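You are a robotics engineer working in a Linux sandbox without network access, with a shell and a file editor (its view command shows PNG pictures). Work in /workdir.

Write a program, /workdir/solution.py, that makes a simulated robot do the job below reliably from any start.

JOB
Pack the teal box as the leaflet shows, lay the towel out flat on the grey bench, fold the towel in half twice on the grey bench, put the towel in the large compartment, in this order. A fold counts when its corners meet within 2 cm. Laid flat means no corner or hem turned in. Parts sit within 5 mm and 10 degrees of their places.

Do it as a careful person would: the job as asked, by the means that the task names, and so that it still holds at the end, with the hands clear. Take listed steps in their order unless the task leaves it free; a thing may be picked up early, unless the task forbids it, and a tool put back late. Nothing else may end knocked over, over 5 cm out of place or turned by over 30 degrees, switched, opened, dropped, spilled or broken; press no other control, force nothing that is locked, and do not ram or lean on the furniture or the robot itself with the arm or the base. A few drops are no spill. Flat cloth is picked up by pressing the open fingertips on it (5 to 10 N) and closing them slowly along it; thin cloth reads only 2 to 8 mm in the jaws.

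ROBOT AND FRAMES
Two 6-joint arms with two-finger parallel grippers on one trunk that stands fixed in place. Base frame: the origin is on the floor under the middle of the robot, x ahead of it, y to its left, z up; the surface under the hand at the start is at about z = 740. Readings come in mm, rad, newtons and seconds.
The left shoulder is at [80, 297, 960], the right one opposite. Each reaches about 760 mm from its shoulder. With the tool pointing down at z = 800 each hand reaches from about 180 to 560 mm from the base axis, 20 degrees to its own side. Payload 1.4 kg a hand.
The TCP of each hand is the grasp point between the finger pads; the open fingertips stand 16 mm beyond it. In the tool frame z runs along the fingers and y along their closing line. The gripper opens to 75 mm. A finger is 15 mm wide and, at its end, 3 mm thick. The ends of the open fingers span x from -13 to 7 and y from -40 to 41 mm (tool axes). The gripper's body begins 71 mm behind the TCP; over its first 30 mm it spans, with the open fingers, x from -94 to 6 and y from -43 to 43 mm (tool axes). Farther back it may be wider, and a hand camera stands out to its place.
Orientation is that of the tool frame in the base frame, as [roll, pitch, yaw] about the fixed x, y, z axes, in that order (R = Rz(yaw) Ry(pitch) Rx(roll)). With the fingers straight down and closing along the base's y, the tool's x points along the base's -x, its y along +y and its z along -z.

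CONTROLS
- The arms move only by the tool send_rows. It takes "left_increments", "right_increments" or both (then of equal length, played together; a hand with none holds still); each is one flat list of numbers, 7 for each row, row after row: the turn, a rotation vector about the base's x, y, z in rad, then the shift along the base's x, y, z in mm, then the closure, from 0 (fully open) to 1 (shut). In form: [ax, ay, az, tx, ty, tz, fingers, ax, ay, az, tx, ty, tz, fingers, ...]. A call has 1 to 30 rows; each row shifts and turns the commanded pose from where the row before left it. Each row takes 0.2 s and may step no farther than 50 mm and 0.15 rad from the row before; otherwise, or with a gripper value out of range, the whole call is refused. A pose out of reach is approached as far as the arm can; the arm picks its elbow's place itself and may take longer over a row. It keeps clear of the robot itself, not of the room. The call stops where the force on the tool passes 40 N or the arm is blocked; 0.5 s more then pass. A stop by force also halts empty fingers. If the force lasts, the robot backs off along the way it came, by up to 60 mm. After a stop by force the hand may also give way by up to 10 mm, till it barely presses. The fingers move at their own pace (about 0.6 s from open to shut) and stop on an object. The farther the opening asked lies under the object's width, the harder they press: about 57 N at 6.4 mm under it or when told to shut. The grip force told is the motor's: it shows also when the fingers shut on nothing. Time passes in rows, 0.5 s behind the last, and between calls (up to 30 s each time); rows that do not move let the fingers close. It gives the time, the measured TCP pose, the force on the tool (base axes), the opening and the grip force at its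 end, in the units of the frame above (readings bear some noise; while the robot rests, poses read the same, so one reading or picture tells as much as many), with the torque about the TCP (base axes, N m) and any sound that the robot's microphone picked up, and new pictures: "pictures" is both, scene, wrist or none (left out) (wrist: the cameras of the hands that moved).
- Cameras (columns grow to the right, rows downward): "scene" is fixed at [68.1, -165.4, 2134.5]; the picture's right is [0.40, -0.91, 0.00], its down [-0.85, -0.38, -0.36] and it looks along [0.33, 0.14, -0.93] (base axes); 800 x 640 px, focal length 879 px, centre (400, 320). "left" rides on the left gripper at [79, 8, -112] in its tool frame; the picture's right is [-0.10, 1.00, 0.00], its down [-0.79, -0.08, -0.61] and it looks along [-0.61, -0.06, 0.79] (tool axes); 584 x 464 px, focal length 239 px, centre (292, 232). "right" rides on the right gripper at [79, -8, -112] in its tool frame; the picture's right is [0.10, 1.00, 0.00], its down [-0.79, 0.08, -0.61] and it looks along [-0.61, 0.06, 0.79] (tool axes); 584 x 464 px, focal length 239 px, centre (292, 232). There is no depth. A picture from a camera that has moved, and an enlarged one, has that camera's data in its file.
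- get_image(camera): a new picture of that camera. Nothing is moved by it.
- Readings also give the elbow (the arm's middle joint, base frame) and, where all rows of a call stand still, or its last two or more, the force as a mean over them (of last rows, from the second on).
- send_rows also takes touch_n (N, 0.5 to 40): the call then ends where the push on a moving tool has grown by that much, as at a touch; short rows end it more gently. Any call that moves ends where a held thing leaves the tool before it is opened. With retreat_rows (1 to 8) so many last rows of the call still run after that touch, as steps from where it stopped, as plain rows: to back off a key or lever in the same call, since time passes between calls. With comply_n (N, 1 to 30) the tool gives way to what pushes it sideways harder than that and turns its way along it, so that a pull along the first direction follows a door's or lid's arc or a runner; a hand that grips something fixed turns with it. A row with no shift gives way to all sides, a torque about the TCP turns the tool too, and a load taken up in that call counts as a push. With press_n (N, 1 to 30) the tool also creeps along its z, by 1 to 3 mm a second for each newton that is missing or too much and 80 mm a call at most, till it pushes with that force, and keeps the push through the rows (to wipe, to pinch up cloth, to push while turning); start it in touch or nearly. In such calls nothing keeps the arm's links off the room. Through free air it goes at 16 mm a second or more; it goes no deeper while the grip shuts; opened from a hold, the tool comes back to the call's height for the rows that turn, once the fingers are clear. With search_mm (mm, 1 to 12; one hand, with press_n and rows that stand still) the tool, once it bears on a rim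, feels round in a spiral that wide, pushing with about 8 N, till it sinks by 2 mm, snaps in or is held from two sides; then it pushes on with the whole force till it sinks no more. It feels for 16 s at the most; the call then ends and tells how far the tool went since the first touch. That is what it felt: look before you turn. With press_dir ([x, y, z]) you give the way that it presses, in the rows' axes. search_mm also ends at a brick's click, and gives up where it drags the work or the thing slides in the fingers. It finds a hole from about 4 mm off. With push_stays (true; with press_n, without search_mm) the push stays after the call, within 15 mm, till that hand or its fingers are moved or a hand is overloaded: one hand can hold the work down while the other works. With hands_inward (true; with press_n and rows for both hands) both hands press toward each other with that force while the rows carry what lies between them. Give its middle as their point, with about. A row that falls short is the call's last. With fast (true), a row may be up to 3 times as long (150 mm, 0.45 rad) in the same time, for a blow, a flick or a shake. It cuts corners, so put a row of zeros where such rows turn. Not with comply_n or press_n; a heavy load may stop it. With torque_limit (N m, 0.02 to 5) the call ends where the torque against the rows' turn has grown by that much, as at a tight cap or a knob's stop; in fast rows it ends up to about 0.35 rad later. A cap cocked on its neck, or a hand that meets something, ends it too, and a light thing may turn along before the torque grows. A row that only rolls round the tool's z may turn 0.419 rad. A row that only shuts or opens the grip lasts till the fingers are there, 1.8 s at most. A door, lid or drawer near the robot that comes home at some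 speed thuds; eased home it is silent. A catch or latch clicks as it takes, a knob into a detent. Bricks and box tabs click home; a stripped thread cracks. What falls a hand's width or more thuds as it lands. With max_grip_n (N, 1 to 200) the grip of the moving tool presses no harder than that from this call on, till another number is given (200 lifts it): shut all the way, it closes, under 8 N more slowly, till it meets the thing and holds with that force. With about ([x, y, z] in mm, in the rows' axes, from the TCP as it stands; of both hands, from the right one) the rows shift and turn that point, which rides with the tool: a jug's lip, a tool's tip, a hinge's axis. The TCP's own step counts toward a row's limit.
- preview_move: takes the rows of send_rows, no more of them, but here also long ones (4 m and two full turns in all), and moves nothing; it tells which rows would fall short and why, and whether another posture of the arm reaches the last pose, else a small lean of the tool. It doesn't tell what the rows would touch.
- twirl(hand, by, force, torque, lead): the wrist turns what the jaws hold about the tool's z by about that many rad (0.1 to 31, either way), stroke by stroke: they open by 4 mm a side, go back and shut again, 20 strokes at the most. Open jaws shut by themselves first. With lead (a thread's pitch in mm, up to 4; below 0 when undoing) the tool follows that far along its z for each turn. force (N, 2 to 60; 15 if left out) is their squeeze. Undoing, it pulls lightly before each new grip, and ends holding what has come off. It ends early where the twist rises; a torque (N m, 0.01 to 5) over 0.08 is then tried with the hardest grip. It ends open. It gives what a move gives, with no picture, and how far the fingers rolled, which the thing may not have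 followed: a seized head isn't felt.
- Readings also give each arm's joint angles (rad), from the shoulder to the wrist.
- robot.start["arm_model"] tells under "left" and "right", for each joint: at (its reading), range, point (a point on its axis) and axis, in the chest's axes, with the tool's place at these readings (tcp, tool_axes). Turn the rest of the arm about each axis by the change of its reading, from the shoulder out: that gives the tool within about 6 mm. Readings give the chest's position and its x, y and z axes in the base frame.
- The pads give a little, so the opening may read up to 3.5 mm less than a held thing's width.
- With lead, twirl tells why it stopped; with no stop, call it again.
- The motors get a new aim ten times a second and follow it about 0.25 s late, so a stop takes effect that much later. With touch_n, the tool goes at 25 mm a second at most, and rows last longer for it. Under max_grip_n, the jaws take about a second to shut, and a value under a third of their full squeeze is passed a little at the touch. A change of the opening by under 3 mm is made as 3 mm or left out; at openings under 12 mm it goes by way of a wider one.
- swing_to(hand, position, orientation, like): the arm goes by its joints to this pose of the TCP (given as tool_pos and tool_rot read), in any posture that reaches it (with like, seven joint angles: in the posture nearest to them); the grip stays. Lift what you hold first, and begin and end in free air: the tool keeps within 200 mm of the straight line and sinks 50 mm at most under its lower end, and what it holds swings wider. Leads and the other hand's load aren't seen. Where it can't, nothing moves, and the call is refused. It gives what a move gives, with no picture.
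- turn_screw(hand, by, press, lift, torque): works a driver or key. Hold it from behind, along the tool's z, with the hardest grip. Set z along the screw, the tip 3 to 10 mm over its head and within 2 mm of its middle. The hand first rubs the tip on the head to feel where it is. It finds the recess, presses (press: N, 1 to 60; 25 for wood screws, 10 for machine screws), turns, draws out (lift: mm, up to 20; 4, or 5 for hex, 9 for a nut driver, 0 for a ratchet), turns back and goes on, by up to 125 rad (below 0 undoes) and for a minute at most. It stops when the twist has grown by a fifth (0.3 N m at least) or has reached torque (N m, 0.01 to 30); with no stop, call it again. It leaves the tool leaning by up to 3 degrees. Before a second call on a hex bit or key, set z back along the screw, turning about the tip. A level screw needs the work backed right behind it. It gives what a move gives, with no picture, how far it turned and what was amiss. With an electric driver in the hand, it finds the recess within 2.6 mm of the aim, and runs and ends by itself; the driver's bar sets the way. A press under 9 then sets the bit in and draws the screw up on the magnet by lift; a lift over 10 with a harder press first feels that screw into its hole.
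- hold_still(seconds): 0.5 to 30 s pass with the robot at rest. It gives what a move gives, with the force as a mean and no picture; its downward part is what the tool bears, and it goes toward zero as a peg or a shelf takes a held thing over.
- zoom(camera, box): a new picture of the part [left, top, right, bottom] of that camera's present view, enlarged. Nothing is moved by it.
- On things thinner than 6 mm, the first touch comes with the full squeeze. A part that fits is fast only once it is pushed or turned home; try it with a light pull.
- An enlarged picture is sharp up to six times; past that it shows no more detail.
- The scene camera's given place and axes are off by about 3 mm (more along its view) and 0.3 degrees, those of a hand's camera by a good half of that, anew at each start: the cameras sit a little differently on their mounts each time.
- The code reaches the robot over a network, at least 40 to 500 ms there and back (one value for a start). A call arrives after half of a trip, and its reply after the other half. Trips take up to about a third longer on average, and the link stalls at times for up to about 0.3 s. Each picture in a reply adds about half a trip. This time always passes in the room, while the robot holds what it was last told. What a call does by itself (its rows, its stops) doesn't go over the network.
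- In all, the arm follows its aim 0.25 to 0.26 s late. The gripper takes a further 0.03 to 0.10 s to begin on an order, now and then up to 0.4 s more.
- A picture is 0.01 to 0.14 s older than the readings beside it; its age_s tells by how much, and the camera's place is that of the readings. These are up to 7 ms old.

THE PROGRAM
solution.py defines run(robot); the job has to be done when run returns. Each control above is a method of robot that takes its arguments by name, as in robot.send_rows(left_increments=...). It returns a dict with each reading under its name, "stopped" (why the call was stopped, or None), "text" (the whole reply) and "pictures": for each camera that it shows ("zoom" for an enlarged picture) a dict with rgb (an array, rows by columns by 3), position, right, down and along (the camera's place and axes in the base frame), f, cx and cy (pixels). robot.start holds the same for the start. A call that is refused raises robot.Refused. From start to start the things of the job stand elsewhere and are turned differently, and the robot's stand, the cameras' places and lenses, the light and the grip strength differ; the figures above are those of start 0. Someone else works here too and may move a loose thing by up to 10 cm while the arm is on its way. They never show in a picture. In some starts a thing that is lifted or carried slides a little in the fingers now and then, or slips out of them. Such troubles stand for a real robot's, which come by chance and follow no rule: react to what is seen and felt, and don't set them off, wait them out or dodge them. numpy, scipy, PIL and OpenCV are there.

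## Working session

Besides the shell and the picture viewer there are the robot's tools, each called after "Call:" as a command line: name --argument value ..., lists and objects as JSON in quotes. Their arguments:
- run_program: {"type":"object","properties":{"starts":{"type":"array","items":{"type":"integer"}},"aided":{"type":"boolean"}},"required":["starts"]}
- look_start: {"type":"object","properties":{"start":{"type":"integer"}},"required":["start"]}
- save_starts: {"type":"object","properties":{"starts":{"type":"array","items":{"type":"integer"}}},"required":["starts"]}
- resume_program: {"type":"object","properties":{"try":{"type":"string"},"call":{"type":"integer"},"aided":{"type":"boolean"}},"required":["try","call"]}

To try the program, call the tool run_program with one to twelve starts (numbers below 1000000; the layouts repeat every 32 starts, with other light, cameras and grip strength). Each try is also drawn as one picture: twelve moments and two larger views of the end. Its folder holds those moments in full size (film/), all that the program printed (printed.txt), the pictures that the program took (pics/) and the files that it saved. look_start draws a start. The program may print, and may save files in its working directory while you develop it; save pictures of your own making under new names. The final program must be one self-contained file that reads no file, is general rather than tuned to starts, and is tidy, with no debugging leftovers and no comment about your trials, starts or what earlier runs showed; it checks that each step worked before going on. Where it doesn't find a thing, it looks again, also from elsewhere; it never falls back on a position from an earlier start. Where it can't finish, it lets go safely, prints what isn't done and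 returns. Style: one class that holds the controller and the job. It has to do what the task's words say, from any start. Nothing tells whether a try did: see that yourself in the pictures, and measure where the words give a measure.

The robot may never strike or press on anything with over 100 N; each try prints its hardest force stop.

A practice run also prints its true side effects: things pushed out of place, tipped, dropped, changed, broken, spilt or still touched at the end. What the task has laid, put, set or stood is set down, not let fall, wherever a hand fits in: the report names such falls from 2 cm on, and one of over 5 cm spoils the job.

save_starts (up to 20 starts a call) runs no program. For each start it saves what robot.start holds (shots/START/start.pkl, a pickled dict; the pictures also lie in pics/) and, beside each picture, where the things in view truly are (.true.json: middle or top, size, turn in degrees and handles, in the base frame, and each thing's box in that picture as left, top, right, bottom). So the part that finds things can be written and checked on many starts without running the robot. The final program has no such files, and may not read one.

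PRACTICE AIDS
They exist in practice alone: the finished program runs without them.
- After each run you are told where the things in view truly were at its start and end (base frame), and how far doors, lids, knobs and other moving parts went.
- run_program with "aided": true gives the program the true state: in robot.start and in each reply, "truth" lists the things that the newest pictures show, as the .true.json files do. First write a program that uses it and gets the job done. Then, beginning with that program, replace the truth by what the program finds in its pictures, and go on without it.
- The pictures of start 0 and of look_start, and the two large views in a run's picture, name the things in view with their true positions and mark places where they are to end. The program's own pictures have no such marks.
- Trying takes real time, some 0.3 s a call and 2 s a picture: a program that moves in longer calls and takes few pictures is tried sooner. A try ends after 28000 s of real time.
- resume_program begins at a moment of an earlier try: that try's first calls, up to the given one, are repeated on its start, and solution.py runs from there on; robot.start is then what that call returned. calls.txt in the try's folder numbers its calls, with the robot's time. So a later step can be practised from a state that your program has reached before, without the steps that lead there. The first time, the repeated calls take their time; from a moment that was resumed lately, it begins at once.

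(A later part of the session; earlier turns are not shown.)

```bash
cd /workdir; cat src/e_ctl.py src/f_see.py
```

```text
class Setback(Exception):
    """A step did not go as meant; the job looks at the bench again and goes on from there."""


class GiftPacker:
    def __init__(self, robot):
        self.robot, start = robot, robot.start
        self.things = {name: new_thing(name, name) for name in ('box', 'inlay')}
        self.things.update({name: new_thing(name, entry[0]) for name, entry in LEAFLET.items()})
        self.box, self.inlay = self.things['box'], self.things['inlay']
        self.scene, self.scene_lift = make_view(start['pictures']['scene']), 0.0
        self.cloth, self.ground = np.zeros((2, *MAP_SHAPE), bool)
        self.arms = {}
        for hand in HANDS:
            arm = measure_arm(start['arm_model'][hand], np.array(start['chest position']))
            vars(arm).update(hand=hand, errors=np.zeros(12), doubt=np.diag(ARM_DOUBT ** 2),
                             residual=pose(), lag=FRICTION_LAG.copy(), opening=OPEN, held=None,
                             calibrated=False)
            self.arms[hand] = arm
        self.read(start)
        for hand, arm in self.arms.items():
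            arm.command = arm.q
            view = make_view(start['pictures'][hand])
            arm.mount, arm.gains = np.linalg.inv(forward(arm, arm.q)) @ view.pose, view.gains
        self.obstacles, self.folds, self.last_grip = None, None, None
        self.tries, self.misses = collections.Counter(), 0
        self.truth = None  #dbg

    # ------------------------------------------------------------ moving

    def read(self, reply):
        self.reply = reply
        for hand, arm in self.arms.items():
            roll, pitch, yaw = reply[hand + '_tool_rot']
            turn = rotation(UP * yaw) @ rotation((0, pitch, 0)) @ rotation((roll, 0, 0))
            arm.q = inverse(arm, pose(reply[hand + '_tool_pos'], turn))
            arm.width = reply[hand + '_width']

    @staticmethod
    def modelled_tool(arm, errors):
        q = arm.q + errors[:6] - give(arm.command - arm.q)
        return shifted(forward(arm, q), errors[6:9])

    def tool(self, arm):
        """Where the tool truly is."""
        return self.modelled_tool(arm, arm.errors) @ arm.residual

    def anchor(self, arm):
        """Make the commanded pose known again, by commanding the pose that is read."""
        arm.command = arm.q
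        with contextlib.suppress(self.robot.Refused):
            self.read(self.robot.swing_to(
                hand=arm.hand, position=self.reply[arm.hand + '_tool_pos'],
                orientation=self.reply[arm.hand + '_tool_rot'],
                like=self.reply[arm.hand + '_joint angles']))

    @staticmethod
    def commands(arm, path):
        """Joint commands that run ahead of a path of true poses by what friction holds back."""
        q, commands = arm.q, []
        lead = np.clip(arm.command - q, -arm.lag - DEG, arm.lag + DEG)
        for wanted in joints_for(arm, np.array(path) @ np.linalg.inv(arm.residual)):
            step = wanted + give(lead) - q
            moving = np.abs(step) > STEADY
            loaded = lead * np.sign(step) > 0.5 * arm.lag
            far = np.minimum(np.abs(step) / (3 * DEG), 1)
            fresh = np.sign(step) * arm.lag * (0.85 + 0.15 * far)
            lead = lead + moving * np.where(loaded, far, 1) * (fresh - lead)
            q = np.where(moving, wanted + give(lead), q)
            commands.append(within_limits(arm, q + lead))
        return commands

    def rows(self, commands, rest=0):
        """The increments for each hand that play these joint commands together."""
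        count = max(len(steps) for steps in commands.values())
        rows = {hand: [] for hand in commands}
        for i in range(count + rest):
            pairs = {}
            for hand, steps in commands.items():
                arm = self.arms[hand]
                steps = [arm.command, *steps]
                pairs[hand] = [forward(arm, steps[min(k, len(steps) - 1)]) for k in (i, i + 1)]
            ways = {hand: gap(after, before) for hand, (before, after) in pairs.items()}
            parts = 1 + int(max(max(np.linalg.norm(way[:3]) / 0.148, np.linalg.norm(way[3:]) / 49.5)
                                for way in ways.values()))
            for hand, way in ways.items():
                rows[hand] += [[*way / parts, 1 - self.arms[hand].opening / OPEN]] * parts
        return {hand: np.array(listed) for hand, listed in rows.items()}

    def play(self, commands, rest, options):
        """Send the joint commands; returns whether all of them were played."""
        rows = self.rows(commands, rest)
        for first in range(0, max(len(listed) for listed in rows.values()), 30):
            self.read(self.robot.send_rows(
                **{hand + '_increments': listed[first:first + 30].ravel().tolist()
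                   for hand, listed in rows.items()}, **options))
            stopped = self.reply['stopped']
            if stopped or any('reach' in key for key in self.reply):
                self.note('halt', stopped, [v for k, v in self.reply.items() if 'reach' in k])  #dbg
                for hand in commands:
                    self.anchor(self.arms[hand])
                if stopped:
                    raise Setback(f'the arm was stopped: {stopped}')
                return False
        return True

    def drive(self, commands, rest=0, **options):
        """Play joint commands; where the arm falls a little short of one, go on with the next."""
        before = {hand: self.arms[hand].q for hand in commands}
        for _ in range(5):
            if self.play(commands, rest, options):
                break
            away = {hand: [np.linalg.norm(forward(self.arms[hand], q)[:3, 3]
                                          - forward(self.arms[hand], self.arms[hand].q)[:3, 3])
                           for q in steps] for hand, steps in commands.items()}
            if all(distances[-1] < 15 for distances in away.values()):
                return
            commands = {hand: steps[min(np.argmin(away[hand]) + 2, len(steps) - 1):]
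                        for hand, steps in commands.items()}
        else:
            raise Setback('the arm does not reach that far')
        for hand, steps in commands.items():
            arm = self.arms[hand]
            last = steps[-1] - (steps[-3] if len(steps) > 2 else before[hand])
            arm.command = steps[-1]
            lead = (arm.command - arm.q) * np.sign(last)
            sound = (np.abs(last) > DEG) & (np.abs(arm.q - before[hand]) > 3 * DEG) & (rest > 0)
            arm.lag += 0.15 * sound * np.clip(lead - arm.lag, -0.4 * DEG, 0.4 * DEG)

    def move(self, paths, rest=1, **options):
        """Take the tools along paths of true poses, given by hand."""
        self.drive({hand: self.commands(self.arms[hand], path) for hand, path in paths.items()},
                   rest, **options)

    def set_fingers(self, openings, rest=0, **options):
        for hand, opening in openings.items():
            self.arms[hand].opening = float(np.clip(opening, 0, OPEN))
        self.drive({hand: [self.arms[hand].command] for hand in openings}, rest, **options)

    def glide(self, arm, target, step=12.0):
        self.move({arm.hand: line(self.tool(arm), target, step)})

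    def approach(self, arm, target, tolerance, point=(0, 0, 0), back=12 * UP, tries=4):
        """Come down until a point that rides with the tool is right over its place.

        Friction makes the tool miss alike each time, so it comes again, aiming off by that much.
        Returns this offset.
        """
        offset = np.zeros(3)
        for attempt in range(tries):
            if attempt:
                self.move({arm.hand: line(self.tool(arm), shifted(target, offset + back), 8)}, 0)
            self.glide(arm, shifted(target, offset), 6)
            error = transform(target, point) - transform(self.tool(arm), point)
            self.note('approach', error)  #dbg
            offset = offset + 0.6 * error
            if np.linalg.norm(error * (1, 1, 0.4)) < tolerance:
                break
        return offset

    def route(self, arm, target, start=None):
        """A path to the target that rises first, crosses above the things and then comes down."""
        start = self.tool(arm) if start is None else start
        ends = [shifted(end, UP * max(TRAVEL_HEIGHT - end[2, 3], 0)) for end in (start, target)]
        a, b = joints_for(arm, ends)
        path, last = line(start, ends[0], 25), ends[0]
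        for share in np.linspace(0, 1, 120)[1:-1]:
            tool = shifted(forward(arm, a + share * (b - a) + arm.errors[:6]), arm.errors[6:9])
            tool[2, 3] = max(tool[2, 3], TRAVEL_HEIGHT)
            tool[0, 3] = min(tool[0, 3], max(ends[0][0, 3], ends[1][0, 3], 450))
            if len(line(last, tool, 36, 0.105)) > 1:
                path.append(last := tool)
        return path + [ends[1]] + line(ends[1], target, 20)

    def travel(self, targets):
        for hand in targets:
            self.arms[hand].residual = pose()
        self.move({hand: self.route(self.arms[hand], target) for hand, target in targets.items()})

    def park(self, hands=HANDS):
        """Swing the arms out to the sides, clear of the scene camera's view of the work."""
        targets = {}
        for hand in hands:
            arm = self.arms[hand]
            yaw = np.sign(arm.base[1]) * 75 * DEG
            spot = transform(level_pose(*arm.base[:2], 0, yaw), (300, 0, 960))
            if np.linalg.norm(self.tool(arm)[:3, 3] - spot) > 60:
                targets[hand] = tool_pose(spot, yaw, 10 * DEG)
        if targets:
            self.travel(targets)

    def feasible(self, arm, path):
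        """Whether the robot itself finds every pose of the path in reach."""
        poses = [forward(arm, within_limits(arm, q)) for q in [arm.command, *joints_for(arm, path)]]
        rows = [value for before, after in zip(poses, poses[1:])
                for value in (*gap(after, before), 1 - arm.opening / OPEN)]
        reply = self.robot.preview_move(**{arm.hand + '_increments': [float(v) for v in rows]})
        self.note('preview', reply['text'][:400])  #dbg
        return 'fall short' not in reply['text']

    def note(self, *words):  #dbg
        with open('log.txt', 'a') as f:  #dbg
            print(f"{self.reply['t']:.0f}", *[np.round(w, 2) if isinstance(w, (np.ndarray, float, np.floating)) or (isinstance(w, list) and w and isinstance(w[0], float)) else w for w in words], file=f)  #dbg

    # ------------------------------------------------------------ seeing

    def scene_view(self, points=None):
        """A picture of the scene camera, enlarged so that it just holds the points."""
        if points is None:
            view = self.scene = make_view(self.robot.get_image(camera='scene')['pictures']['scene'])
        else:
            pixels, whole = project(self.scene, points), self.scene.size
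            size = whole * np.clip(((pixels.max(0) - pixels.min(0)) / whole).max(), 1 / 6, 1)
            low = np.clip((pixels.max(0) + pixels.min(0) - size) / 2, 0, whole - size)
            reply = self.robot.zoom(camera='scene', box=[round(v) for v in (*low, *(low + size))])
            view = make_view(reply['pictures']['zoom'], self.scene.gains)
            self.truth = reply.get('truth')  #dbg
        view.pose[2, 3] += self.scene_lift
        return view

    def known(self, but=None):
        return [thing for thing in self.things.values() if thing.pose is not None and thing is not but]

    def relocate(self, thing, frame):
        """Note a thing's new pose; what is seated in it goes along."""
        for other in self.known(thing):
            if other.seated and thing in (self.box, self.inlay):
                other.pose = frame @ np.linalg.inv(thing.pose) @ other.pose
        thing.pose = frame

    def support(self, x, y):
        """The level that a part rests on at this place, or None off the bench."""
        local = transform(np.linalg.inv(self.box.pose), (x, y, BENCH))
        if local[1] > BOX_SIZE[1] / 2 + 60 or not PLATE_FRONT - 30 < x < self.box.pose[0, 3] + 430:
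            return None
        if (np.abs(local[:2]) > np.array(BOX_SIZE[:2]) / 2).any():
            return BENCH
        return BENCH + FLOOR + SIZES['inlay'][2] * (self.inlay.seated and local[0] > DIVIDER_X)

    def track(self, view, thing, frame, doubt, tries=1):
        """Fit a thing near the given pose; returns the share of its edges found, and its pose."""
        blocks = [block for other in self.known(thing) for block in solid_blocks(other)]
        reach = np.clip(8 * view.focal / np.linalg.norm(frame[:3, 3] - view.pose[:3, 3]), 5, 14)
        fit = register(view, [new_thing(thing.name, thing.kind, frame)], [doubt], blocks=blocks,
                       reach=reach, tries=tries)
        self.note('track', thing.name, fit.counts[0], fit.shares[0], fit.poses[0][:3, 3], gap(fit.poses[0], frame)[3:])  #dbg
        return fit.shares[0] * (fit.counts[0] >= 25), fit.poses[0]

    def sightings(self, view, thing):
        """Fits of a thing in a picture: where it was, then where it may have got to."""
        if thing.pose is not None:
            yield self.track(view, thing, thing.pose, spread(0.01, 2, 2, 0.01))
        if thing.kind == 'box':
            score, frame = detect_box(view)
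        elif thing.kind == 'inlay':
            score, frame = max((detect_inlay(view, BENCH + lift) for lift in (0, BOX_SIZE[2])),
                               key=lambda match: match[0])
        else:
            score, frame = detect_part(view, thing, self.support)
        self.note('find', thing.name, float(score))  #dbg
        if score > (0.4 if thing.kind == 'inlay' else 0.1):
            yield self.track(view, thing, frame, spread(0.01, 5, 4, 0.01), 3)
            if thing is not self.box:
                share, frame = self.track(view, thing, frame, spread(15, 8, 6, 10), 25)
                yield share - 0.15, frame

    def find(self, view, thing):
        """Look for a thing in a picture, and note its pose if it is there."""
        best, found = 0.4 if thing.kind in ('box', 'inlay') else 0.55, None
        for share, frame in self.sightings(view, thing):
            if share > best:
                best, found = share + 0.05, frame
            if best > 0.85:
                break
        if found is not None and thing.pose is None:
            thing.pose = found
        elif found is not None:
            self.relocate(thing, found)
        return found is not None

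    def confirm(self, view, thing):
        """Whether the picture shows a thing in its place."""
        if thing is self.box or not (thing is self.inlay or self.inlay.seated):
            return False
        share, frame = self.track(view, thing, self.goal(thing), spread(0.01, 1, 1, 0.01))
        if share > (0.5 if thing.seated else 0.8):
            thing.pose, thing.seated = frame, True
        return share > (0.5 if thing.seated else 0.8)

    def find_box(self):
        """Find the box, and by its size in the picture how high the scene camera truly is."""
        if not self.look_around(lambda view: self.find(view, self.box)):
            raise Setback('the teal box is not in sight')
        view = self.scene_view(transform(self.box.pose, block_corners((0, 0, 20), (200, 150, 30))))
        share, frame = self.track(view, self.box, self.box.pose, spread(0.01, 1, 6, 6), 4)
        if share > 0.7:
            self.scene_lift += BENCH - frame[2, 3]
            self.box.pose = shifted(frame, UP * (BENCH - frame[2, 3]))
            self.scene_view()

    def survey(self):
        """With the arms aside, find where everything is now."""
        self.park()
        if self.box.pose is None:
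            self.find_box()
        area = block_corners((65, -200, 30), (255, 320, 30))
        view = self.scene_view(transform(self.box.pose, area))
        lost = []
        for thing in self.things.values():
            if not self.confirm(view, thing) and not self.find(view, thing):
                lost += [] if thing.seated else [thing]
            elif thing.seated:
                thing.seated = self.is_seated(thing)
        if lost:
            whole = self.scene_view()
            lost = [thing for thing in lost if not self.find(whole, thing)]
        if self.box in lost:
            raise Setback('the teal box is not in sight')
        for thing in lost:
            thing.pose = None
        self.cloth = cloth_map(view, 'towel', self.known())
        self.ground |= footprint(np.vstack([
            transform(frame, block_corners(centre, half)) for thing in self.known()
            for frame, centre, half in solid_blocks(thing)]))

    def camera(self, arm, errors):
        return self.modelled_tool(arm, errors) @ pose(errors[9:]) @ arm.mount

    def hand_view(self, arm, gains=None):
        reply = self.robot.get_image(camera=arm.hand)
        view = make_view(reply['pictures'][arm.hand], gains)
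        self.truth = reply.get('truth')  #dbg
        view.pose = self.tool(arm) @ pose(arm.errors[9:]) @ arm.mount
        ride(view, hand_blocks(self.tool(arm), arm.width))
        return view

    def look(self, arm, loose=None, learn=False, tries=1):
        """Correct the tool's pose by what its camera sees, and the poses of the loose things.

        Returns the picture and, for each thing in it, the share of its edges that was found.
        """
        view, loose = self.hand_view(arm), loose or {}
        if arm.held:
            self.see_hold(arm, view)
        view.pose = self.camera(arm, arm.errors)
        slopes = jacobian(lambda errors: self.camera(arm, errors), arm.errors)
        doubt = slopes @ arm.doubt @ slopes.T + spread(0.3, 0.3, 1.0, 0.8)
        things = self.known(arm.held and arm.held.thing)
        spreads = [loose.get(thing.name, spread(0.01, 0.15, 0.4, 0.01) if thing.kind in ('box', 'inlay')
                             else spread(0.3, 1.5, 0.7, 0.5)) for thing in things]
        for tries in (tries, tries + 8):
            fit = register(view, things, spreads, doubt, reach=8 if tries == 1 else 14, tries=tries)
            if (fit.shares > 0.45)[fit.counts >= 25].all():
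                break
        shares = {thing.name: share for thing, share, count in zip(things, fit.shares, fit.counts)
                  if count >= 25}
        self.note('look', arm.hand, fit.step / np.r_[DEG, DEG, DEG, 1, 1, 1], {t.name: (int(c), round(float(s), 2)) for t, s, c in zip(things, fit.shares, fit.counts) if c})  #dbg
        if fit.shares @ fit.counts < max(0.4 * fit.counts.sum(), 50):
            return view, {}
        view.pose = nudged(view.pose, fit.step)
        if learn:
            gain = arm.doubt @ slopes.T @ np.linalg.inv(doubt)
            arm.errors = arm.errors + gain @ fit.step
            arm.doubt = arm.doubt - gain @ (doubt - fit.covariance) @ gain.T
        tool = view.pose @ np.linalg.inv(pose(arm.errors[9:]) @ arm.mount)
        arm.residual = np.linalg.inv(self.modelled_tool(arm, arm.errors)) @ tool
        for thing, frame in zip(things, fit.poses):
            if thing.name in loose and shares.get(thing.name, 0) > 0.3:
                self.relocate(thing, frame)
        if arm.held:
            arm.held.thing.pose = tool @ arm.held.pose
        self.overlay(view, self.known())  #dbg
        return view, shares

    def overlay(self, view, things):  #dbg
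        import os, pickle; os.makedirs('ov', exist_ok=True)  #dbg
        name = f"ov/{self.reply['t']:06.1f}"  #dbg
        T = {t['name'].split()[0]: t for t in self.truth or [] if t['name'].endswith(('bottle', 'soap', 'inlay'))}  #dbg
        for a in self.arms.values():  #dbg
            if a.held and a.held.thing.name in T and 'foam' in T and self.inlay.seated:  #dbg
                h = a.held.thing; self.note('TRUE', h.name, h.pose[:3, 3] - self.inlay.pose[:3, 3] - np.subtract(T[h.name]['centre'], T['foam']['centre']), T[h.name]['centre'][2], T[h.name]['tilt'], np.degrees(np.arccos(abs(h.pose[2, 2]))))  #dbg
        im = cv2.resize(np.uint8(np.clip(view.image[:, :, ::-1] * 1.15, 0, 255)), None, fx=2, fy=2)  #dbg
        for t in things:  #dbg
            blocks = [b for o in things if o is not t for b in solid_blocks(o)] + [(view.pose @ f, c, h) for f, c, h in view.riders[:7]]  #dbg
            for p, d, c in outlines(t, view):  #dbg
                for u in project(view, p[~hidden(p, view.pose[:3, 3], blocks)]):  #dbg
                    if np.abs(u).max() < 2000: cv2.circle(im, tuple(np.int32(u * 32 + 8)), 12, (0, 255, 255), -1, shift=4)  #dbg
        cv2.imwrite(name + '.jpg', im)  #dbg

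    @staticmethod
    def holds(arm):
        return arm.held is not None and abs(arm.width - arm.held.width) < 6

    def see_hold(self, arm, view):
        """Measure how the held thing sits in the fingers; it may have slid."""
        held, tool = arm.held, self.tool(arm)
        if not self.holds(arm):
            raise Setback(f'the {held.thing.name} slipped out of the fingers')
        thing = new_thing(held.thing.name, held.thing.kind, tool @ held.expected)
        blocks = [block for other in self.known(held.thing) for block in solid_blocks(other)]
        fit = register(view, [thing], [held.doubt], blocks=blocks)
        self.note('hold', fit.counts[0], fit.shares[0], gap(fit.poses[0], thing.pose) / np.r_[DEG, DEG, DEG, 1, 1, 1], arm.width)  #dbg
        if fit.shares[0] < 0.6:
            swivel = np.r_[tool[:3, 1], np.cross(tool[:3, 1], thing.pose[:3, 3] - tool[:3, 3])]
            loose = held.doubt + np.outer(swivel, swivel) * (9 * DEG) ** 2 + spread(0, 0, 0, 7)
            slid = register(view, [thing], [loose], blocks=blocks, tries=14)
            self.note('slid?', slid.counts[0], slid.shares[0], gap(slid.poses[0], thing.pose) / np.r_[DEG, DEG, DEG, 1, 1, 1], slid.score, fit.score)  #dbg
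            if slid.shares[0] > max(fit.shares[0] + 0.25, 0.55) and slid.score > fit.score + 15:
                fit, held.expected = slid, np.linalg.inv(tool) @ slid.poses[0]
        if fit.shares[0] > 0.4:
            held.pose = np.linalg.inv(tool) @ fit.poses[0]
        thing.pose = tool @ held.pose
        ride(view, [(frame, centre, np.add(half, 1.5)) for frame, centre, half in solid_blocks(thing)])

    def lookouts(self, arm, spots):
        """Tool poses, in reach and above everything, from which the camera sees one of the spots."""
        found, far = [], 450 if self.box.pose is None else self.box.pose[0, 3] + 150
        for spot, turn, tilt in itertools.product(spots, range(-60, 61, 30), (-10, 10, 30, 45)):
            yaw = heading(spot - arm.base) + turn * DEG
            sight = tool_pose((0, 0, 0), yaw, (tilt + 20) * DEG)[:3, 2]
            tool = tool_pose(spot, yaw, tilt * DEG)
            tool = shifted(tool, -270 * sight - tool[:3, :3] @ arm.mount[:3, 3])
            tool[2, 3] = max(tool[2, 3], TRAVEL_HEIGHT + 10)
            if PLATE_FRONT + 100 < tool[0, 3] < far and slack(arm, joints_for(arm, tool)) > 8 * DEG:
                found.append(tool)
        return found

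    def calibrate(self, arm, pictures=5):
        """Learn how far the arm's readings are off, from the poses where that is least known."""
        def doubt_at(tool):
            posed = Record(**{**vars(arm), 'q': joints_for(arm, tool), 'command': joints_for(arm, tool)})
            slopes = jacobian(lambda errors: self.camera(posed, errors), arm.errors)
            return np.diag(slopes @ arm.doubt @ slopes.T) @ np.repeat([150 ** 2, 1], 3)

        def in_sight(tool):
            view = Record(pose=tool @ arm.mount, focal=1.0, centre=np.zeros(2))
            slopes = project(view, marks)
            return np.sum((np.abs(slopes[:, 0]) < 1.1) & (-0.9 < slopes[:, 1]) & (slopes[:, 1] < -0.15)
                          & (np.linalg.norm(marks - view.pose[:3, 3], axis=1) < 450))

        marks = [thing.pose[:3, 3] for thing in self.known() if thing is not self.box]
        marks = np.vstack([marks, transform(self.box.pose, along_outline(
            rectangle(0, 0, *BOX_SIZE), 100)[0])])
        tools = sorted(self.lookouts(arm, marks), key=in_sight, reverse=True)
        tools = [tool for tool in tools if in_sight(tool) >= 0.4 * in_sight(tools[0])]
        learned = 0
        for _ in range(min(pictures + 4, len(tools))):
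            choice = np.argmax([doubt_at(tool) for tool in tools]) if learned else 0
            self.travel({arm.hand: tools.pop(choice)})
            learned += bool(self.look(arm, learn=True, tries=(16, 4, 2, 1)[min(learned, 3)])[1])
            self.note('errors', arm.errors / np.r_[[DEG] * 6, [1] * 6], np.sqrt(np.diag(arm.doubt)) / np.r_[[DEG] * 6, [1] * 6])  #dbg
            if learned == pictures:
                break
        if not learned:
            raise Setback(f'the {arm.hand} hand camera does not find the box')
        arm.calibrated = True

    def look_around(self, sought):
        """What sought finds in a whole picture of the scene or, failing that, of a hand camera."""
        found = sought(self.scene_view())
        for hand, x, y in itertools.product(HANDS, (300, 500), (-100, 100, 300)):
            if found:
                break
            arm = self.arms[hand]
            tools = self.lookouts(arm, [np.array([x, y * SIDES[hand], BENCH])])
            if tools:
                self.park([other for other in HANDS if other != hand])
                self.travel({hand: max(tools, key=lambda tool: slack(arm, joints_for(arm, tool)))})
                found = sought(self.hand_view(arm, arm.gains))
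        self.park()
        return found
```

```bash
cd /workdir; cat src/g_pack.py src/z_run.py; cat dev/xr.py dev/xr.txt dev/st.py dev/fe.py dev/om.py dev/ed.py dev/dry.py
```

```text
    # ------------------------------------------------------------ packing

    def goal(self, thing):
        if thing is self.inlay:
            return self.box.pose @ pose((SMALL_X, 0, FLOOR + SIZES['inlay'][2] / 2))
        kind, x, y = LEAFLET[thing.name]
        return self.inlay.pose @ pose((x, y, (SIZES[kind][2] - SIZES['inlay'][2]) / 2))

    def is_seated(self, thing):
        """Whether a thing is in its recess; a part that is halfway in slides home by itself."""
        error = np.linalg.inv(self.goal(thing)) @ thing.pose
        turn = np.arccos(np.clip(abs(error[2, 2]), 0, 1))
        if thing.kind != 'bottle':
            along = error[0, 0] if thing is self.inlay else abs(error[0, 0])
            turn = max(turn, np.arccos(np.clip(along, -1, 1)))
        self.note('seat', thing.name, error[:3, 3], turn / DEG)  #dbg
        height, angle = (5, 3 * DEG) if thing is self.inlay else (10, 8 * DEG)
        return np.hypot(*error[:2, 3]) < 4.5 and abs(error[2, 3]) < height and turn < angle

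    def relays(self, thing, heights, upright):
        """Free places to set a thing down on the way, so as to take a better hold of it."""
        half = np.array(SIZES[thing.kind]) / 2
        if thing is self.inlay:
            ways = [level_pose(0, 0, half[2], yaw * DEG) for yaw in range(0, 360, 30)]
            states = [self.box.pose @ level_pose(DIVIDER_X, side * 84, BOX_SIZE[2] + half[2], yaw)
                      for side in (-1, 1) for yaw in (-np.pi / 2, np.pi / 2)]
        else:
            ways = [way for way in resting_poses(thing.kind) if way[2, 2] > 0.5 or not upright]
            states = [self.box.pose @ shifted(way, (LARGE_X + x, y, FLOOR))
                      for way in ways for x in (-40, 30) for y in (-40, 40)]
        body = np.array(list(itertools.product(*(np.linspace(-h, h, 2 + int(h / 9)) for h in half))))
        taken = np.where(self.ground, grown(heights, 12), np.inf)
        spots = np.argwhere(taken[::14, ::14] <= BENCH) * 14 * MAP_CELL + MAP_CORNER
        states += [shifted(way, (x, y, BENCH)) for way in ways for x, y in spots
                   if x > PLATE_FRONT + 80]
        return [state for state in states
                if heights_at(taken if state[2, 3] < BENCH + half.max() + 1 and self.support(*state[:2, 3]) == BENCH
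                              else heights, transform(state, body)).max()
                <= transform(state, body)[:, 2].min() + 1]

    def plan(self, thing, barred):
        """The first move of the cheapest way to bring a thing to its place.

        The first states are the thing's pose and, as the closing fingers turn a soap square to
        them, poses a little askew from it. The goal follows, then places to regrasp from.
        """
        options = grasps(thing.kind)
        heights = height_map(self.known(), self.cloth, thing)
        maps = [(grown(heights, 2.5), 1.0, np.inf), (grown(heights, 7.5), 2.5, 1.5)]
        skews = np.array([0, 12, -12, 24, -24] if thing.kind == 'soap' else [0]) * DEG
        for effort, limit in enumerate((5, 20, np.inf)):
            states = [nudged(thing.pose, np.r_[UP * skew, 0, 0, 0]) for skew in skews]
            states += [self.goal(thing)] + (self.relays(thing, heights, effort == 1) if effort else [])
            costs, twins = (np.concatenate(part, 1) for part in zip(*(
                grasp_costs(arm, states, thing.kind, options, maps, SPARE)
                for arm in self.arms.values())))
            costs[:len(skews)] += 5 * np.abs(skews)[:, None]
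            for state, column in barred:
                costs[state, column] = np.inf
            total, route = cheapest_route(costs, np.tile([3 + g.cost for g in options], 2), len(skews))
            self.note('plan', thing.name, len(states), total - 3, route and [(HANDS[c // len(options)], int(c % len(options)), int(a), states[b][:3, 3].round().tolist(), round(heading(states[b][:, 0]) / DEG)) for c, a, b in route])  #dbg
            if total - 3 < limit:
                column, source, state = route[0]
                grasp = options[column % len(options)]
                before = np.linalg.inv(states[source]) @ twins[source, column]
                return Record(arm=self.arms[HANDS[column // len(options)]], key=(source, column),
                              skew=np.r_[UP * skews[source], 0, 0, 0], grasp=before @ grasp.tool,
                              width=grasp.width, final=state == len(skews),
                              place=twins[state, column] @ np.linalg.inv(before))
        raise Setback(f'no hand reaches the {thing.name}')

    def plan_in_reach(self, thing):
        """A move that the robot's own preview accepts as well."""
        barred = set()
        while True:
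            move = self.plan(thing, barred)
            margin = np.array([-6, 0, -3]) * (len(barred) < 16)
            target = nudged(thing.pose, move.skew) @ move.grasp
            above = shifted(target, lift_of(target))
            path = self.route(move.arm, above)
            path = path[::max(len(path) // 8, 1)] + [above, target, shifted(target, margin)]
            if self.feasible(move.arm, path):
                return move
            barred.add(move.key)

    def pick(self, thing, move):
        arm, grasp, width, meant = move.arm, move.grasp, move.width, thing.pose
        arm.opening = min(width + SPARE + 6 * (thing is self.inlay) + 30 * abs(move.skew[2]), OPEN)
        target = nudged(thing.pose, move.skew) @ grasp
        lift = lift_of(target)
        self.travel({arm.hand: shifted(target, lift)})
        resting = np.abs(thing.pose[2, :3]).max() > 0.995
        doubt = spread(0.3, 3, 3, 0.5) if resting else spread(4, 4, 3, 3)
        for share in (0.38, 0.0):
            _, shares = self.look(arm, {thing.name: doubt}, learn=share > 0)
            if shares.get(thing.name, 0) < 0.3 + share / 3 or np.linalg.norm(gap(thing.pose, meant)[3:]) > 9:
                thing.pose = None
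                raise Setback(f'the {thing.name} is not where it was')
            target = shifted(nudged(thing.pose, move.skew) @ grasp, share * lift)
            self.approach(arm, target, 4.0 if share else 2.5, back=0.2 * lift)
        self.set_fingers({arm.hand: 0}, 3, max_grip_n=GRIP_FORCE[thing.kind])
        self.note('grip', arm.width, self.reply[arm.hand + '_gripper_force'])  #dbg
        if not -5 < arm.width - width < 4:
            raise Setback(f'the fingers did not get hold of the {thing.name}')
        # The pads centre the thing between them and turn it square to them.
        error = gap(np.linalg.inv(self.tool(arm)) @ target, pose())
        seat = nudged(pose(), error * (0, 1, 0, 1, 0, 1)) @ np.linalg.inv(grasp)
        arm.held = Record(thing=thing, pose=seat, expected=seat, width=arm.width, doubt=JUST_GRIPPED,
                          home=self.tool(arm) @ seat)
        self.look(arm)
        arm.held.expected, arm.held.doubt = arm.held.pose, CARRIED
        self.glide(arm, shifted(self.tool(arm), lift), 10)

    def carry_to(self, arm, frame, step=5.0):
        """Bring the held thing to a pose; returns how far it stays off."""
        self.glide(arm, frame @ np.linalg.inv(arm.held.pose), step)
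        return (self.tool(arm) @ arm.held.pose)[:3, 3] - frame[:3, 3]

    def insert(self, arm, thing, turn):
        """Lower the held thing into its place, guided by the hand camera."""
        loose = {'box': SHOVED, 'inlay': spread(0.01, 0.2, 0.5, 0.01)}
        half = np.array(SIZES[thing.kind]) / 2

        def at(height, shift=0.0, lean=0.0):
            tilt = rotation(np.array([3.5, -8, 0]) * lean * DEG)
            return self.goal(thing) @ pose((shift, shift, height) - half, tilt) @ pose(half) @ turn

        if thing is self.inlay:
            # It goes in by one lowered corner, which the box's walls then guide.
            high, low, foot = (54, 3, 1), (38, 3, 1), -half
            stages = [(27, 3, 1), (26, -1.5, 1), (25, -1.5, 0.7), (23, -1, 0.35), (17, -0.5), (9,)]
        else:
            high, low, foot, stages = (40,), (24,), -half * UP, [(13,)]
        for _ in range(5):
            for _ in range(4):
                if 'box' not in self.look(arm, loose)[1]:
                    raise Setback('the box is not where it was')
                if np.linalg.norm(gap(thing.pose, at(*high))[3:] * (1, 1, 0.5)) < 6:
                    break
                self.carry_to(arm, at(*high), 10)
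            offset = self.approach(arm, at(*low) @ np.linalg.inv(arm.held.pose), 1.3,
                                   transform(arm.held.pose @ np.linalg.inv(turn), foot))
            for stage in stages:
                off = self.carry_to(arm, shifted(at(*stage), offset), 4) + offset
                self.note('stage', stage, off, self.reply[arm.hand + '_ft_force'])  #dbg
            if off[2] < 5:
                off = self.carry_to(arm, at(0), 4)
                self.note('stage', 0, off, self.reply[arm.hand + '_ft_force'])  #dbg
                self.look(arm, loose)
                if np.linalg.norm(gap(thing.pose, at(0))[3:]) < 7 and thing.pose[2, 2] ** 2 > 0.98:
                    return
            self.note('not in', gap(thing.pose, self.goal(thing)))  #dbg
            rise = at(*high)[2, 3] - (self.tool(arm) @ arm.held.pose)[2, 3]
            self.glide(arm, shifted(self.tool(arm), UP * rise), 6)
        raise Setback(f'the {thing.name} does not go into its place')

    def set_down(self, arm, frame):
        self.travel({arm.hand: shifted(frame @ np.linalg.inv(arm.held.pose), UP * HOVER)})
        for height, step in ((16, 10), (0, 4)):
            self.look(arm)
            off = self.carry_to(arm, shifted(frame, UP * height), step)
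        if off[2] > 1:
            self.carry_to(arm, shifted(frame, -2 * UP))

    def let_go(self, arm):
        """Open the fingers just enough and draw the hand up."""
        if arm.held:
            arm.held.thing.pose = self.tool(arm) @ arm.held.pose if self.holds(arm) else None
        arm.held = None
        if arm.opening < arm.width - 3:
            self.set_fingers({arm.hand: arm.width + 11}, 2)
        tool = self.tool(arm)
        if tool[2, 3] < TRAVEL_HEIGHT - 40:
            self.move({arm.hand: line(tool, shifted(tool, lift_of(tool) * 0.3), 6)
                       + line(shifted(tool, lift_of(tool) * 0.3), shifted(tool, lift_of(tool)), 15)})

    def put_back(self, arm):
        """Free a hand; what it still holds goes back to where it came from."""
        for _ in range(2):
            with contextlib.suppress(Setback):
                if self.holds(arm):
                    self.set_down(arm, arm.held.home)
                break
        with contextlib.suppress(Setback):
            self.let_go(arm)

    def advance(self, thing):
        """Make one move with a thing: into its place, or to where that can be done from."""
        move = self.plan_in_reach(thing)
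        arm, turn = move.arm, np.linalg.inv(self.goal(thing)) @ move.place
        self.pick(thing, move)
        if not move.final:
            self.set_down(arm, move.place)
            self.let_go(arm)
            return
        self.travel({arm.hand: shifted(move.place @ np.linalg.inv(arm.held.pose), UP * HOVER)})
        self.insert(arm, thing, turn)
        self.let_go(arm)
        thing.pose, thing.seated = self.goal(thing) @ turn, True
        _, shares = self.look(arm, {'box': SHOVED, thing.name: spread(1.5, 2, 0.7, 3)})
        thing.seated = shares.get(thing.name, 0) > 0.35 and self.is_seated(thing)

    def pack(self):
        """Bring the inlay and then the parts to their places, until a look finds them all there."""
        attempts = collections.Counter()
        while True:
            name = 'box'
            try:
                self.survey()
                missing = [key for key in ('inlay', *LEAFLET) if not self.things[key].seated]
                if not missing:
                    return
                name = min(missing, key=lambda key: (key != 'inlay', attempts[key] // 5))
                for arm in self.arms.values():
                    if not arm.calibrated:
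                        self.calibrate(arm)
                        self.survey()
                thing = self.things[name]
                if thing.pose is None and not self.look_around(lambda view: self.find(view, thing)):
                    raise Setback(f'the {name} is not in sight')
                self.advance(thing)
            except Setback as setback:
                print(setback)
                self.note('SETBACK', setback)  #dbg
                for arm in self.arms.values():
                    self.put_back(arm)
            attempts[name] += 1
            if attempts[name] > 10:
                raise Setback(f'the {name} is not in its place')


def run(robot):
    np.set_printoptions(precision=1, suppress=True, linewidth=200)  #dbg
    try: GiftPacker(robot).work()  #dbg
    except Exception as e: import traceback; print(repr(e), traceback.format_exc()[-700:])  #dbg
    return  #dbg
    GiftPacker(robot).work()
"""resume harness: reads /workdir/dev/xr.txt: state path, steps, folds"""
from main import *
import pickle, os, traceback, glob
np.set_printoptions(precision=1, suppress=True, linewidth=200)
def run(robot):
    cfg={}; exec(open('/workdir/dev/xr.txt').read(),cfg)
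    s=GiftPacker.__new__(GiftPacker)
    vars(s).update(scene_lift=0.0,folds=None,last_grip=None,tries=collections.Counter(),misses=0)
    vars(s).update(pickle.load(open(glob.glob('/workdir/runs/'+cfg['state'])[0],'rb'))); s.robot=robot; s.read(robot.start); s.scene_view(); os.makedirs('ov',exist_ok=True)
    for a in s.arms.values():
        if not getattr(a,'gains',None) is not None: a.gains=s.hand_view(a).gains
    try:
        if 'pre' in cfg: cfg['pre'](s)
        s.do_towel(cfg['steps'])
    except Setback: s.see_towel()
    except Exception as e: print(repr(e),traceback.extract_tb(e.__traceback__)[-1]); s.note(traceback.format_exc())
state='034_start0/st_894.pkl'; steps=1
"""st.py runprefix: per-step summary"""
import sys,glob,re,ast,numpy as np
for d in sorted(glob.glob('/workdir/runs/'+sys.argv[1]+'*')):
    out=[];sh=None;T=None
    try: L=open(d+'/log.txt').read().split('\n')
    except: continue
    for i,l in enumerate(L):
        w=l.split(' ',2)
        if len(w)<3: continue
        if w[1]=='SHAPE':
            m=re.match(r'([\d.]+) \[ ?(\d+)\. +(\d+)\.\] D(\d+) (\[.*\]) (\d+)',w[2]); sh,a,b,D,miss,h=m.groups(); miss=max(eval(miss))
            m=re.match(r'\d+ TOWEL (\[\[.*\]\]) ([\d.]+)',L[i+1]); e=''
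            if m:
                c=np.array(eval(m[1]))[:,:2]; dd=np.linalg.norm(c[:,None]-c,axis=2)
                if .4<float(sh)<.6 and int(b)<330 and int(a)<180: e=' e%d'%np.sort(dd,1)[:,1].max()
                if float(sh)<.3 and int(b)<200: e=' E%d'%dd.max()
            out.append(f'\n' if False else f'| {w[0]} {sh[1:]} {a}x{b} m{miss}{e}')
        if w[1]=='ACT': out.append(w[2])
        if w[1]=='STEP' and w[2][0]!='N': out.append('F'+w[2][0])
        if w[1]=='SETBACK': out.append('!'+w[2][-28:] if 'stopped' not in w[2] else '!'+w[2][35:75])
    print(d[-11:],' '.join(out))
"""fe.py runglob...: signed fold errors"""
import glob,re,sys,numpy as np
np.set_printoptions(linewidth=200)
for d in sorted(sum((glob.glob('/workdir/runs/'+a+'*') for a in sys.argv[1:]),[])):
    L=open(d+'/log.txt').read().split('\n'); idx=[i for i,l in enumerate(L) if ' SHAPE ' in l]; order=None
    C=lambda k: np.array(eval(re.search(r'\[\[.*\]\]',L[k+1])[0]))
    for a,b in zip(idx,idx[1:]):
        st=[l.split()[2] for l in L[a:b] if ' STEP ' in l]
        if not st or st[0]=='None' or 'TOWEL' not in L[a+1]: continue
        sb=[l[-30:] for l in L[a:b] if 'SETBACK' in l]; c0,c=C(a),C(b); f=lambda v:'(%d,%d)'%tuple(v[:2])
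        w=[re.findall(r'\[(.*?)\]',l) for l in L[a:b] if ' carried ' in l]; w=[x.split()[-1] for x in w[0]] if w else ''
        mat=[l.split(' ',2)[2] for l in L[a:b] if ' material ' in l]
        if st[0]=='0':
            near=np.argsort(c0[:,0]); far=near[2:]; near=near[:2]; nl,nr=near[np.argsort(-c0[near,1])]; fl,fr=far[np.argsort(-c0[far,1])]; order=(fl,nl,nr,fr)
            print(d[-11:],L[a].split()[0],'F1 top-bottom L',f(c[nl]-c[fl]),'R',f(c[nr]-c[fr]),w,sb,L[b].split(' ',2)[2][:32])
        else:
            o=order or np.argsort(c[:,2]); dd=np.linalg.norm(c[:,None,:2]-c[:,:2],axis=2)
            print(' '*11,L[a].split()[0],'F2' if st[0]=='1' else 'ST',*[f(c[k]-c[o[0]]) for k in o[1:]],'E%d'%dd.max(),w,mat,sb,L[b].split(' ',2)[2][:32])
"""om.py run cols width [t0 t1 [suffix regex]] -> t.jpg of ov/*.jpg"""
import sys,glob,cv2,numpy as np,os,re
a=sys.argv; d=sorted(glob.glob('/workdir/runs/'+a[1]+'*'))[-1]; cols,w=int(a[2]),int(a[3])
fs=sorted(glob.glob(d+'/ov/*.jpg')); t0,t1=(float(a[4]),float(a[5])) if len(a)>5 else (0,1e9); pat=a[6] if len(a)>6 else '[a-z]'
fs=[f for f in fs if t0<=float(re.match(r'\d+\.?\d*',os.path.basename(f))[0])<=t1 and re.search(pat+r'\.jpg',f)]
ims=[cv2.resize(cv2.imread(f),(w,int(w*.68)),interpolation=cv2.INTER_AREA) for f in fs]
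while len(ims)%cols: ims.append(ims[0]*0)
cv2.imwrite('/workdir/dev/t.jpg',np.vstack([np.hstack(ims[i:i+cols]) for i in range(0,len(ims),cols)]),[1,88]); print(d,len(fs))
def sub(f,a,b):
    s=open('/workdir/src/'+f).read(); assert a in s,(f,a); open('/workdir/src/'+f,'w').write(s.replace(a,b))
def between(f,a,b,new):
    s=open('/workdir/src/'+f).read(); i=s.index(a); j=s.index(b,i) if b else len(s); open('/workdir/src/'+f,'w').write(s[:i]+new+s[j:])
"""kinematics-only dry run of the towel steps over the layouts"""
import sys,pickle; sys.path.insert(0,'/workdir/dev')
from main import *
np.set_printoptions(precision=0, suppress=True, linewidth=200)
class D(GiftPacker):
    def tool(s,arm): return arm.T
    def move(s,paths,rest=1,**o):
        for h,p in paths.items():
            a=s.arms[h]; q=joints_for(a,np.array(p)); sl=slack(a,q).min()/DEG; s.worst=min(s.worst,sl); a.T=p[-1]
            s.tilt=max(s.tilt,max(np.arccos(-t[2,2])/DEG*(t[2,3]<790) for t in p))
    def travel(s,t): s.move({h:[x] for h,x in t.items()})
    def approach(s,arm,t,*a,**k): s.move({arm.hand:[t]})
    def press(s,hands,ops):
        for h in hands: a=s.arms[h]; a.T=shifted(a.T,UP*(743-s.tip(a)[2])); a.width=5
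    def anchor(s,a): pass
    def set_fingers(s,*a,**k): pass
    def corner_seen(s,arm,g,*a): return g
    def note(s,*a): pass
    def sketch(s,*a,**k): pass
    def csnap(s,*a): pass
def shape(poly):
    m=np.zeros((900,1500),np.uint8); c=np.array([0,-750]); cv2.fillPoly(m,[np.int32((np.array(poly)-c)[:,::-1])],1)
    import main; old=main.towel_mask; main.towel_mask=lambda *a:m>0; sh=main.towel_shape(None,c,m.shape); main.towel_mask=old; return sh
st=pickle.load(open('/workdir/runs/025_start0/st_795.pkl','rb'))
for bx,by in ((490,280),(490,480),(440,380),(390,280),(390,480),(340,380),(340,430)):
    s=D.__new__(D); vars(s).update(st); s.reply={'stopped':None,'left_ft_force':[0,0,9],'right_ft_force':[0,0,9]}; s.misses=0; s.last_grip=None
    s.relocate(s.box,level_pose(bx,by,740,0)); s.obstacles=grown(height_map(s.known(),np.zeros(MAP_SHAPE),slope=60),8); A=s.work_area(); n,y,l=A.near,A.fold,A.lane
    R=lambda x0,x1,y0,y1:[(x0,y0),(x1,y0),(x1,y1),(x0,y1)]; x=max(n-60,212)+110; o=[]
    for name,poly,fn,tr in (('dragR',[(bx-40,0),(bx+80,-60),(bx-100,-190)],s.spread_out,{}),('dragL',[(n+140,l+170),(n+100,l-190),(n+180,l-190)],s.spread_out,{}),
        ('diag',[(n+140,l+210),(n+80,l),(n+140,l-210),(n+200,l)],s.spread_out,{}),('tri',[(n+290,l+210),(n+60,l),(n+290,l-210)],s.spread_out,{}),('tri2',[(n+290,l+210),(n+60,l),(n+290,l-210)],s.spread_out,{'triangle':1}),
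        ('open',R(n+10,n+280,y-150,y+150),s.spread_out,{}),('openfar',R(n+30,n+310,y-150,y+150),s.spread_out,{'open':1}),('openside',R(n+10,n+310,y-150,y+100),s.spread_out,{}),
        ('f1',R(n+10,n+310,y-150,y+150),s.fold_once,{}),('f2',R(x,x+150,y-150,y+150),s.fold_twice,{}),('stow',R(x,x+150,y,y+151),s.stow,{})):
        for a in s.arms.values(): a.errors=np.zeros(12); a.T=tool_pose((300,a.base[1],950),0)
        s.tries=collections.Counter(tr); s.worst=99; s.tilt=0; s.last_grip=None
        try: fn(shape(poly)); o.append(f'{name} {s.worst:.0f}/{s.tilt:.0f}')
        except Setback as e: o.append(f'{name} FAIL {str(e)[4:9]} {[f.name for f in __import__("traceback").extract_tb(e.__traceback__)][2:4]}')
    print(bx,by,' | '.join(o))
```

```bash
cd /workdir; cat /tmp/tri.py; python /tmp/tri.py 2>/dev/null | cut -c1-200 | head -60; ls runs/035_start0/*.pkl runs/022_start0/*.pkl; grep -n "zoom" runs/035_start0/calls.txt | head -30
```

```text
import glob,re,numpy as np,json
for d in sorted(glob.glob('/workdir/runs/036*')):
    L=open(d+'/log.txt').read().split('\n'); idx=[i for i,l in enumerate(L) if ' SHAPE ' in l]
    print(d[-7:],np.round(json.load(open(sorted(glob.glob(d+'/pics/*scene.json'))[0]))['position']) if glob.glob(d+'/pics/*scene.json') else '')
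    for a,b in zip(idx,idx[1:]):
        st=[l for l in L[a:b] if ' STEP ' in l]; nx=[l for l in L[b:b+4] if ' STEP ' in l]
        if not st or not nx: continue
        t0=eval(st[0].split(' ',3)[3]).get('triangle',0); t1=eval(nx[0].split(' ',3)[3]).get('triangle',0)
        if t1<=t0: continue
        c=np.array(eval(re.search(r'\[\[.*\]\]',L[a+1])[0])); dd=[np.linalg.norm((c[i]-c[i+2])[:2]) for i in (0,1)]; k=int(np.argmin(dd))
        pr=[l for l in L[a:b] if ' press ' in l]; ca=[l for l in L[a:b] if ' carried ' in l]
        if not ca: continue
        P=np.array([list(map(float,x.split())) for x in re.findall(r'\[(.*?)\]',pr[-1])]); C=np.array([list(map(float,x.split())) for x in re.findall(r'\[(.*?)\]',ca[0])])
        h=np.linalg.norm(P[:,:2]-c[k,:2],axis=1).argmin(); top,bot=(k,k+2) if c[k,2]>c[k+2,2] else (k+2,k)
        print('  ',L[a].split()[0],'off %3d'%dd[k],'top',c[top,:2]-P[h,:2].astype(int),'bot',c[bot,:2]-P[h,:2].astype(int),'w',C[h,-1],C[1-h,-1],'->',L[b].split()[2])
_start1 [ 395.  749. 1459.]
start13 [ 317. -104. 1834.]
   1072 off   8 top [-24 -15] bot [-16 -12] w 3.2 3.6 -> 0.90
   1705 off  47 top [-25  20] bot [15 46] w 3.2 3.2 -> 0.95
   2329 off   2 top [-15  -6] bot [-13  -4] w 2.2 6.8 -> 0.85
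   2592 off 387 top [ -4 269] bot [256 -18] w 5.0 3.6 -> 0.92
   2642 off 387 top [ -5 268] bot [259 -15] w 3.6 5.0 -> 0.94
start16 [ 331. -156. 1838.]
   1132 off  17 top [-20 -10] bot [ -3 -10] w 3.1 2.8 -> 0.50
   1184 off  15 top [  1 -22] bot [ 4 -7] w 2.5 3.9 -> 0.89
_start2 [ 217.  139. 1842.]
   776 off  80 top [-34 -15] bot [46 -3] w 3.4 3.4 -> 0.94
start27 [ 2.000e+00 -1.110e+02  2.126e+03]
   675 off   9 top [-32  21] bot [-24  26] w 4.5 7.0 -> 0.45
   725 off   9 top [-9 21] bot [ 0 18] w 7.8 6.2 -> 0.47
   773 off  13 top [-10  22] bot [ 2 16] w 4.0 6.0 -> 0.84
   1555 off   4 top [-29 -20] bot [-31 -24] w 6.8 2.0 -> 0.44
   1606 off   2 top [ -8 -27] bot [ -6 -29] w 7.8 3.5 -> 0.45
   1663 off   2 top [ -8 -24] bot [ -6 -26] w 7.5 5.2 -> 0.45
   2083 off  15 top [-27  15] bot [-34  29] w 4.5 4.2 -> 0.93
start30 [ 300.  976. 1286.]
   1267 off  10 top [-13  28] bot [-12  38] w 7.0 2.6 -> 0.45
   1314 off  10 top [10 29] bot [20 32] w 7.0 4.2 -> 0.46
   1366 off  11 top [12 27] bot [23 30] w 7.9 4.0 -> 0.46
   1490 off  92 top [ 17 -20] bot [-35  56] w 2.2 3.1 -> 0.97
   1720 off 395 top [286  18] bot [   8 -264] w 6.2 3.4 -> 0.78
   2130 off   6 top [-14  28] bot [-10  33] w 6.6 2.6 -> 0.46
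   2175 off   7 top [ 8 21] bot [13 27] w 6.8 3.8 -> 0.46
   2222 off   9 top [ 8 18] bot [15 25] w 6.8 3.7 -> 0.45
   2398 off  20 top [ 5 36] bot [-14  29] w 3.7 5.3 -> 0.86
start31 [ 165. -146. 1820.]
   745 off 129 top [-15  32] bot [108  -8] w 3.8 3.8 -> 0.82
   978 off 360 top [226  10] bot [  -1 -270] w 5.4 3.5 -> 0.83
   1022 off 360 top [231   7] bot [   2 -271] w 3.5 4.5 -> 0.83
   1257 off  28 top [ 12 -27] bot [-15 -19] w 3.2 3.5 -> 0.52
   1318 off  27 top [ 27 -13] bot [  4 -28] w 3.8 3.5 -> 0.52
   1360 off  24 top [ 25 -14] bot [  6 -29] w 3.8 3.2 -> 0.51
   1735 off  76 top [-20 -26] bot [55 -9] w 3.8 3.5 -> 0.94
   2003 off  42 top [-25  18] bot [17 12] w 5.8 5.4 -> 0.88
   2231 off 365 top [-247  274] bot [-32 -21] w 4.2 2.6 -> 0.79
   2282 off 356 top [-238  -30] bot [-45 270] w 2.6 3.2 -> 0.82
   2425 off  51 top [ 23 -17] bot [-22 -42] w 2.6 3.2 -> 0.95
_start9 [ 279.  882. 1488.]
   722 off  26 top [-2 -9] bot [-26 -21] w 2.8 5.2 -> 0.47
   772 off  22 top [ 6 -9] bot [ -8 -27] w 3.8 5.9 -> 0.47
   822 off  26 top [ 12 -14] bot [-11 -28] w 5.6 3.5 -> 0.47
   1006 off  12 top [-13 -26] bot [ -5 -17] w 6.6 5.6 -> 0.46
   1060 off  25 top [ 19 -22] bot [ -6 -28] w 5.9 3.8 -> 0.46
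   1109 off  25 top [ 16 -22] bot [ -9 -29] w 4.2 3.5 -> 0.46
   1311 off  26 top [ -6 -35] bot [-29 -22] w 3.8 5.6 -> 0.47
   1360 off  34 top [ 25 -17] bot [ -8 -26] w 3.8 3.5 -> 0.60
   1406 off 281 top [  -9 -257] bot [211 -82] w 2.8 3.5 -> 0.81
   2067 off  13 top [-23  11] bot [-27  24] w 5.6 3.1 -> 0.45
   2116 off  11 top [-11  11] bot [-6 21] w 6.3 8.0 -> 0.46
   2166 off   6 top [-12  14] bot [-9 20] w 7.0 6.6 -> 0.46
runs/022_start0/state.pkl
runs/035_start0/st_1010.pkl
runs/035_start0/st_502.pkl
runs/035_start0/st_544.pkl
runs/035_start0/st_577.pkl
runs/035_start0/st_616.pkl
runs/035_start0/st_664.pkl
runs/035_start0/st_710.pkl
runs/035_start0/st_737.pkl
runs/035_start0/st_784.pkl
runs/035_start0/st_822.pkl
runs/035_start0/st_864.pkl
runs/035_start0/st_918.pkl
runs/035_start0/st_963.pkl
5:5 7.2 s zoom
29:29 89.1 s zoom
50:50 127.7 s zoom
94:94 197.0 s zoom
122:122 240.6 s zoom
148:148 285.3 s zoom
172:172 323.1 s zoom
200:200 367.9 s zoom
238:238 425.1 s zoom
260:260 461.3 s zoom
282:282 502.3 s zoom
286:286 503.5 s zoom
298:298 544.5 s zoom
309:309 576.9 s zoom
323:323 616.7 s zoom
339:339 663.8 s zoom
358:358 710.4 s zoom
372:372 737.1 s zoom
390:390 784.2 s zoom
403:403 821.9 s zoom
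419:419 864.7 s zoom
436:436 917.9 s zoom
452:452 963.6 s zoom
471:471 1010.6 s zoom
```

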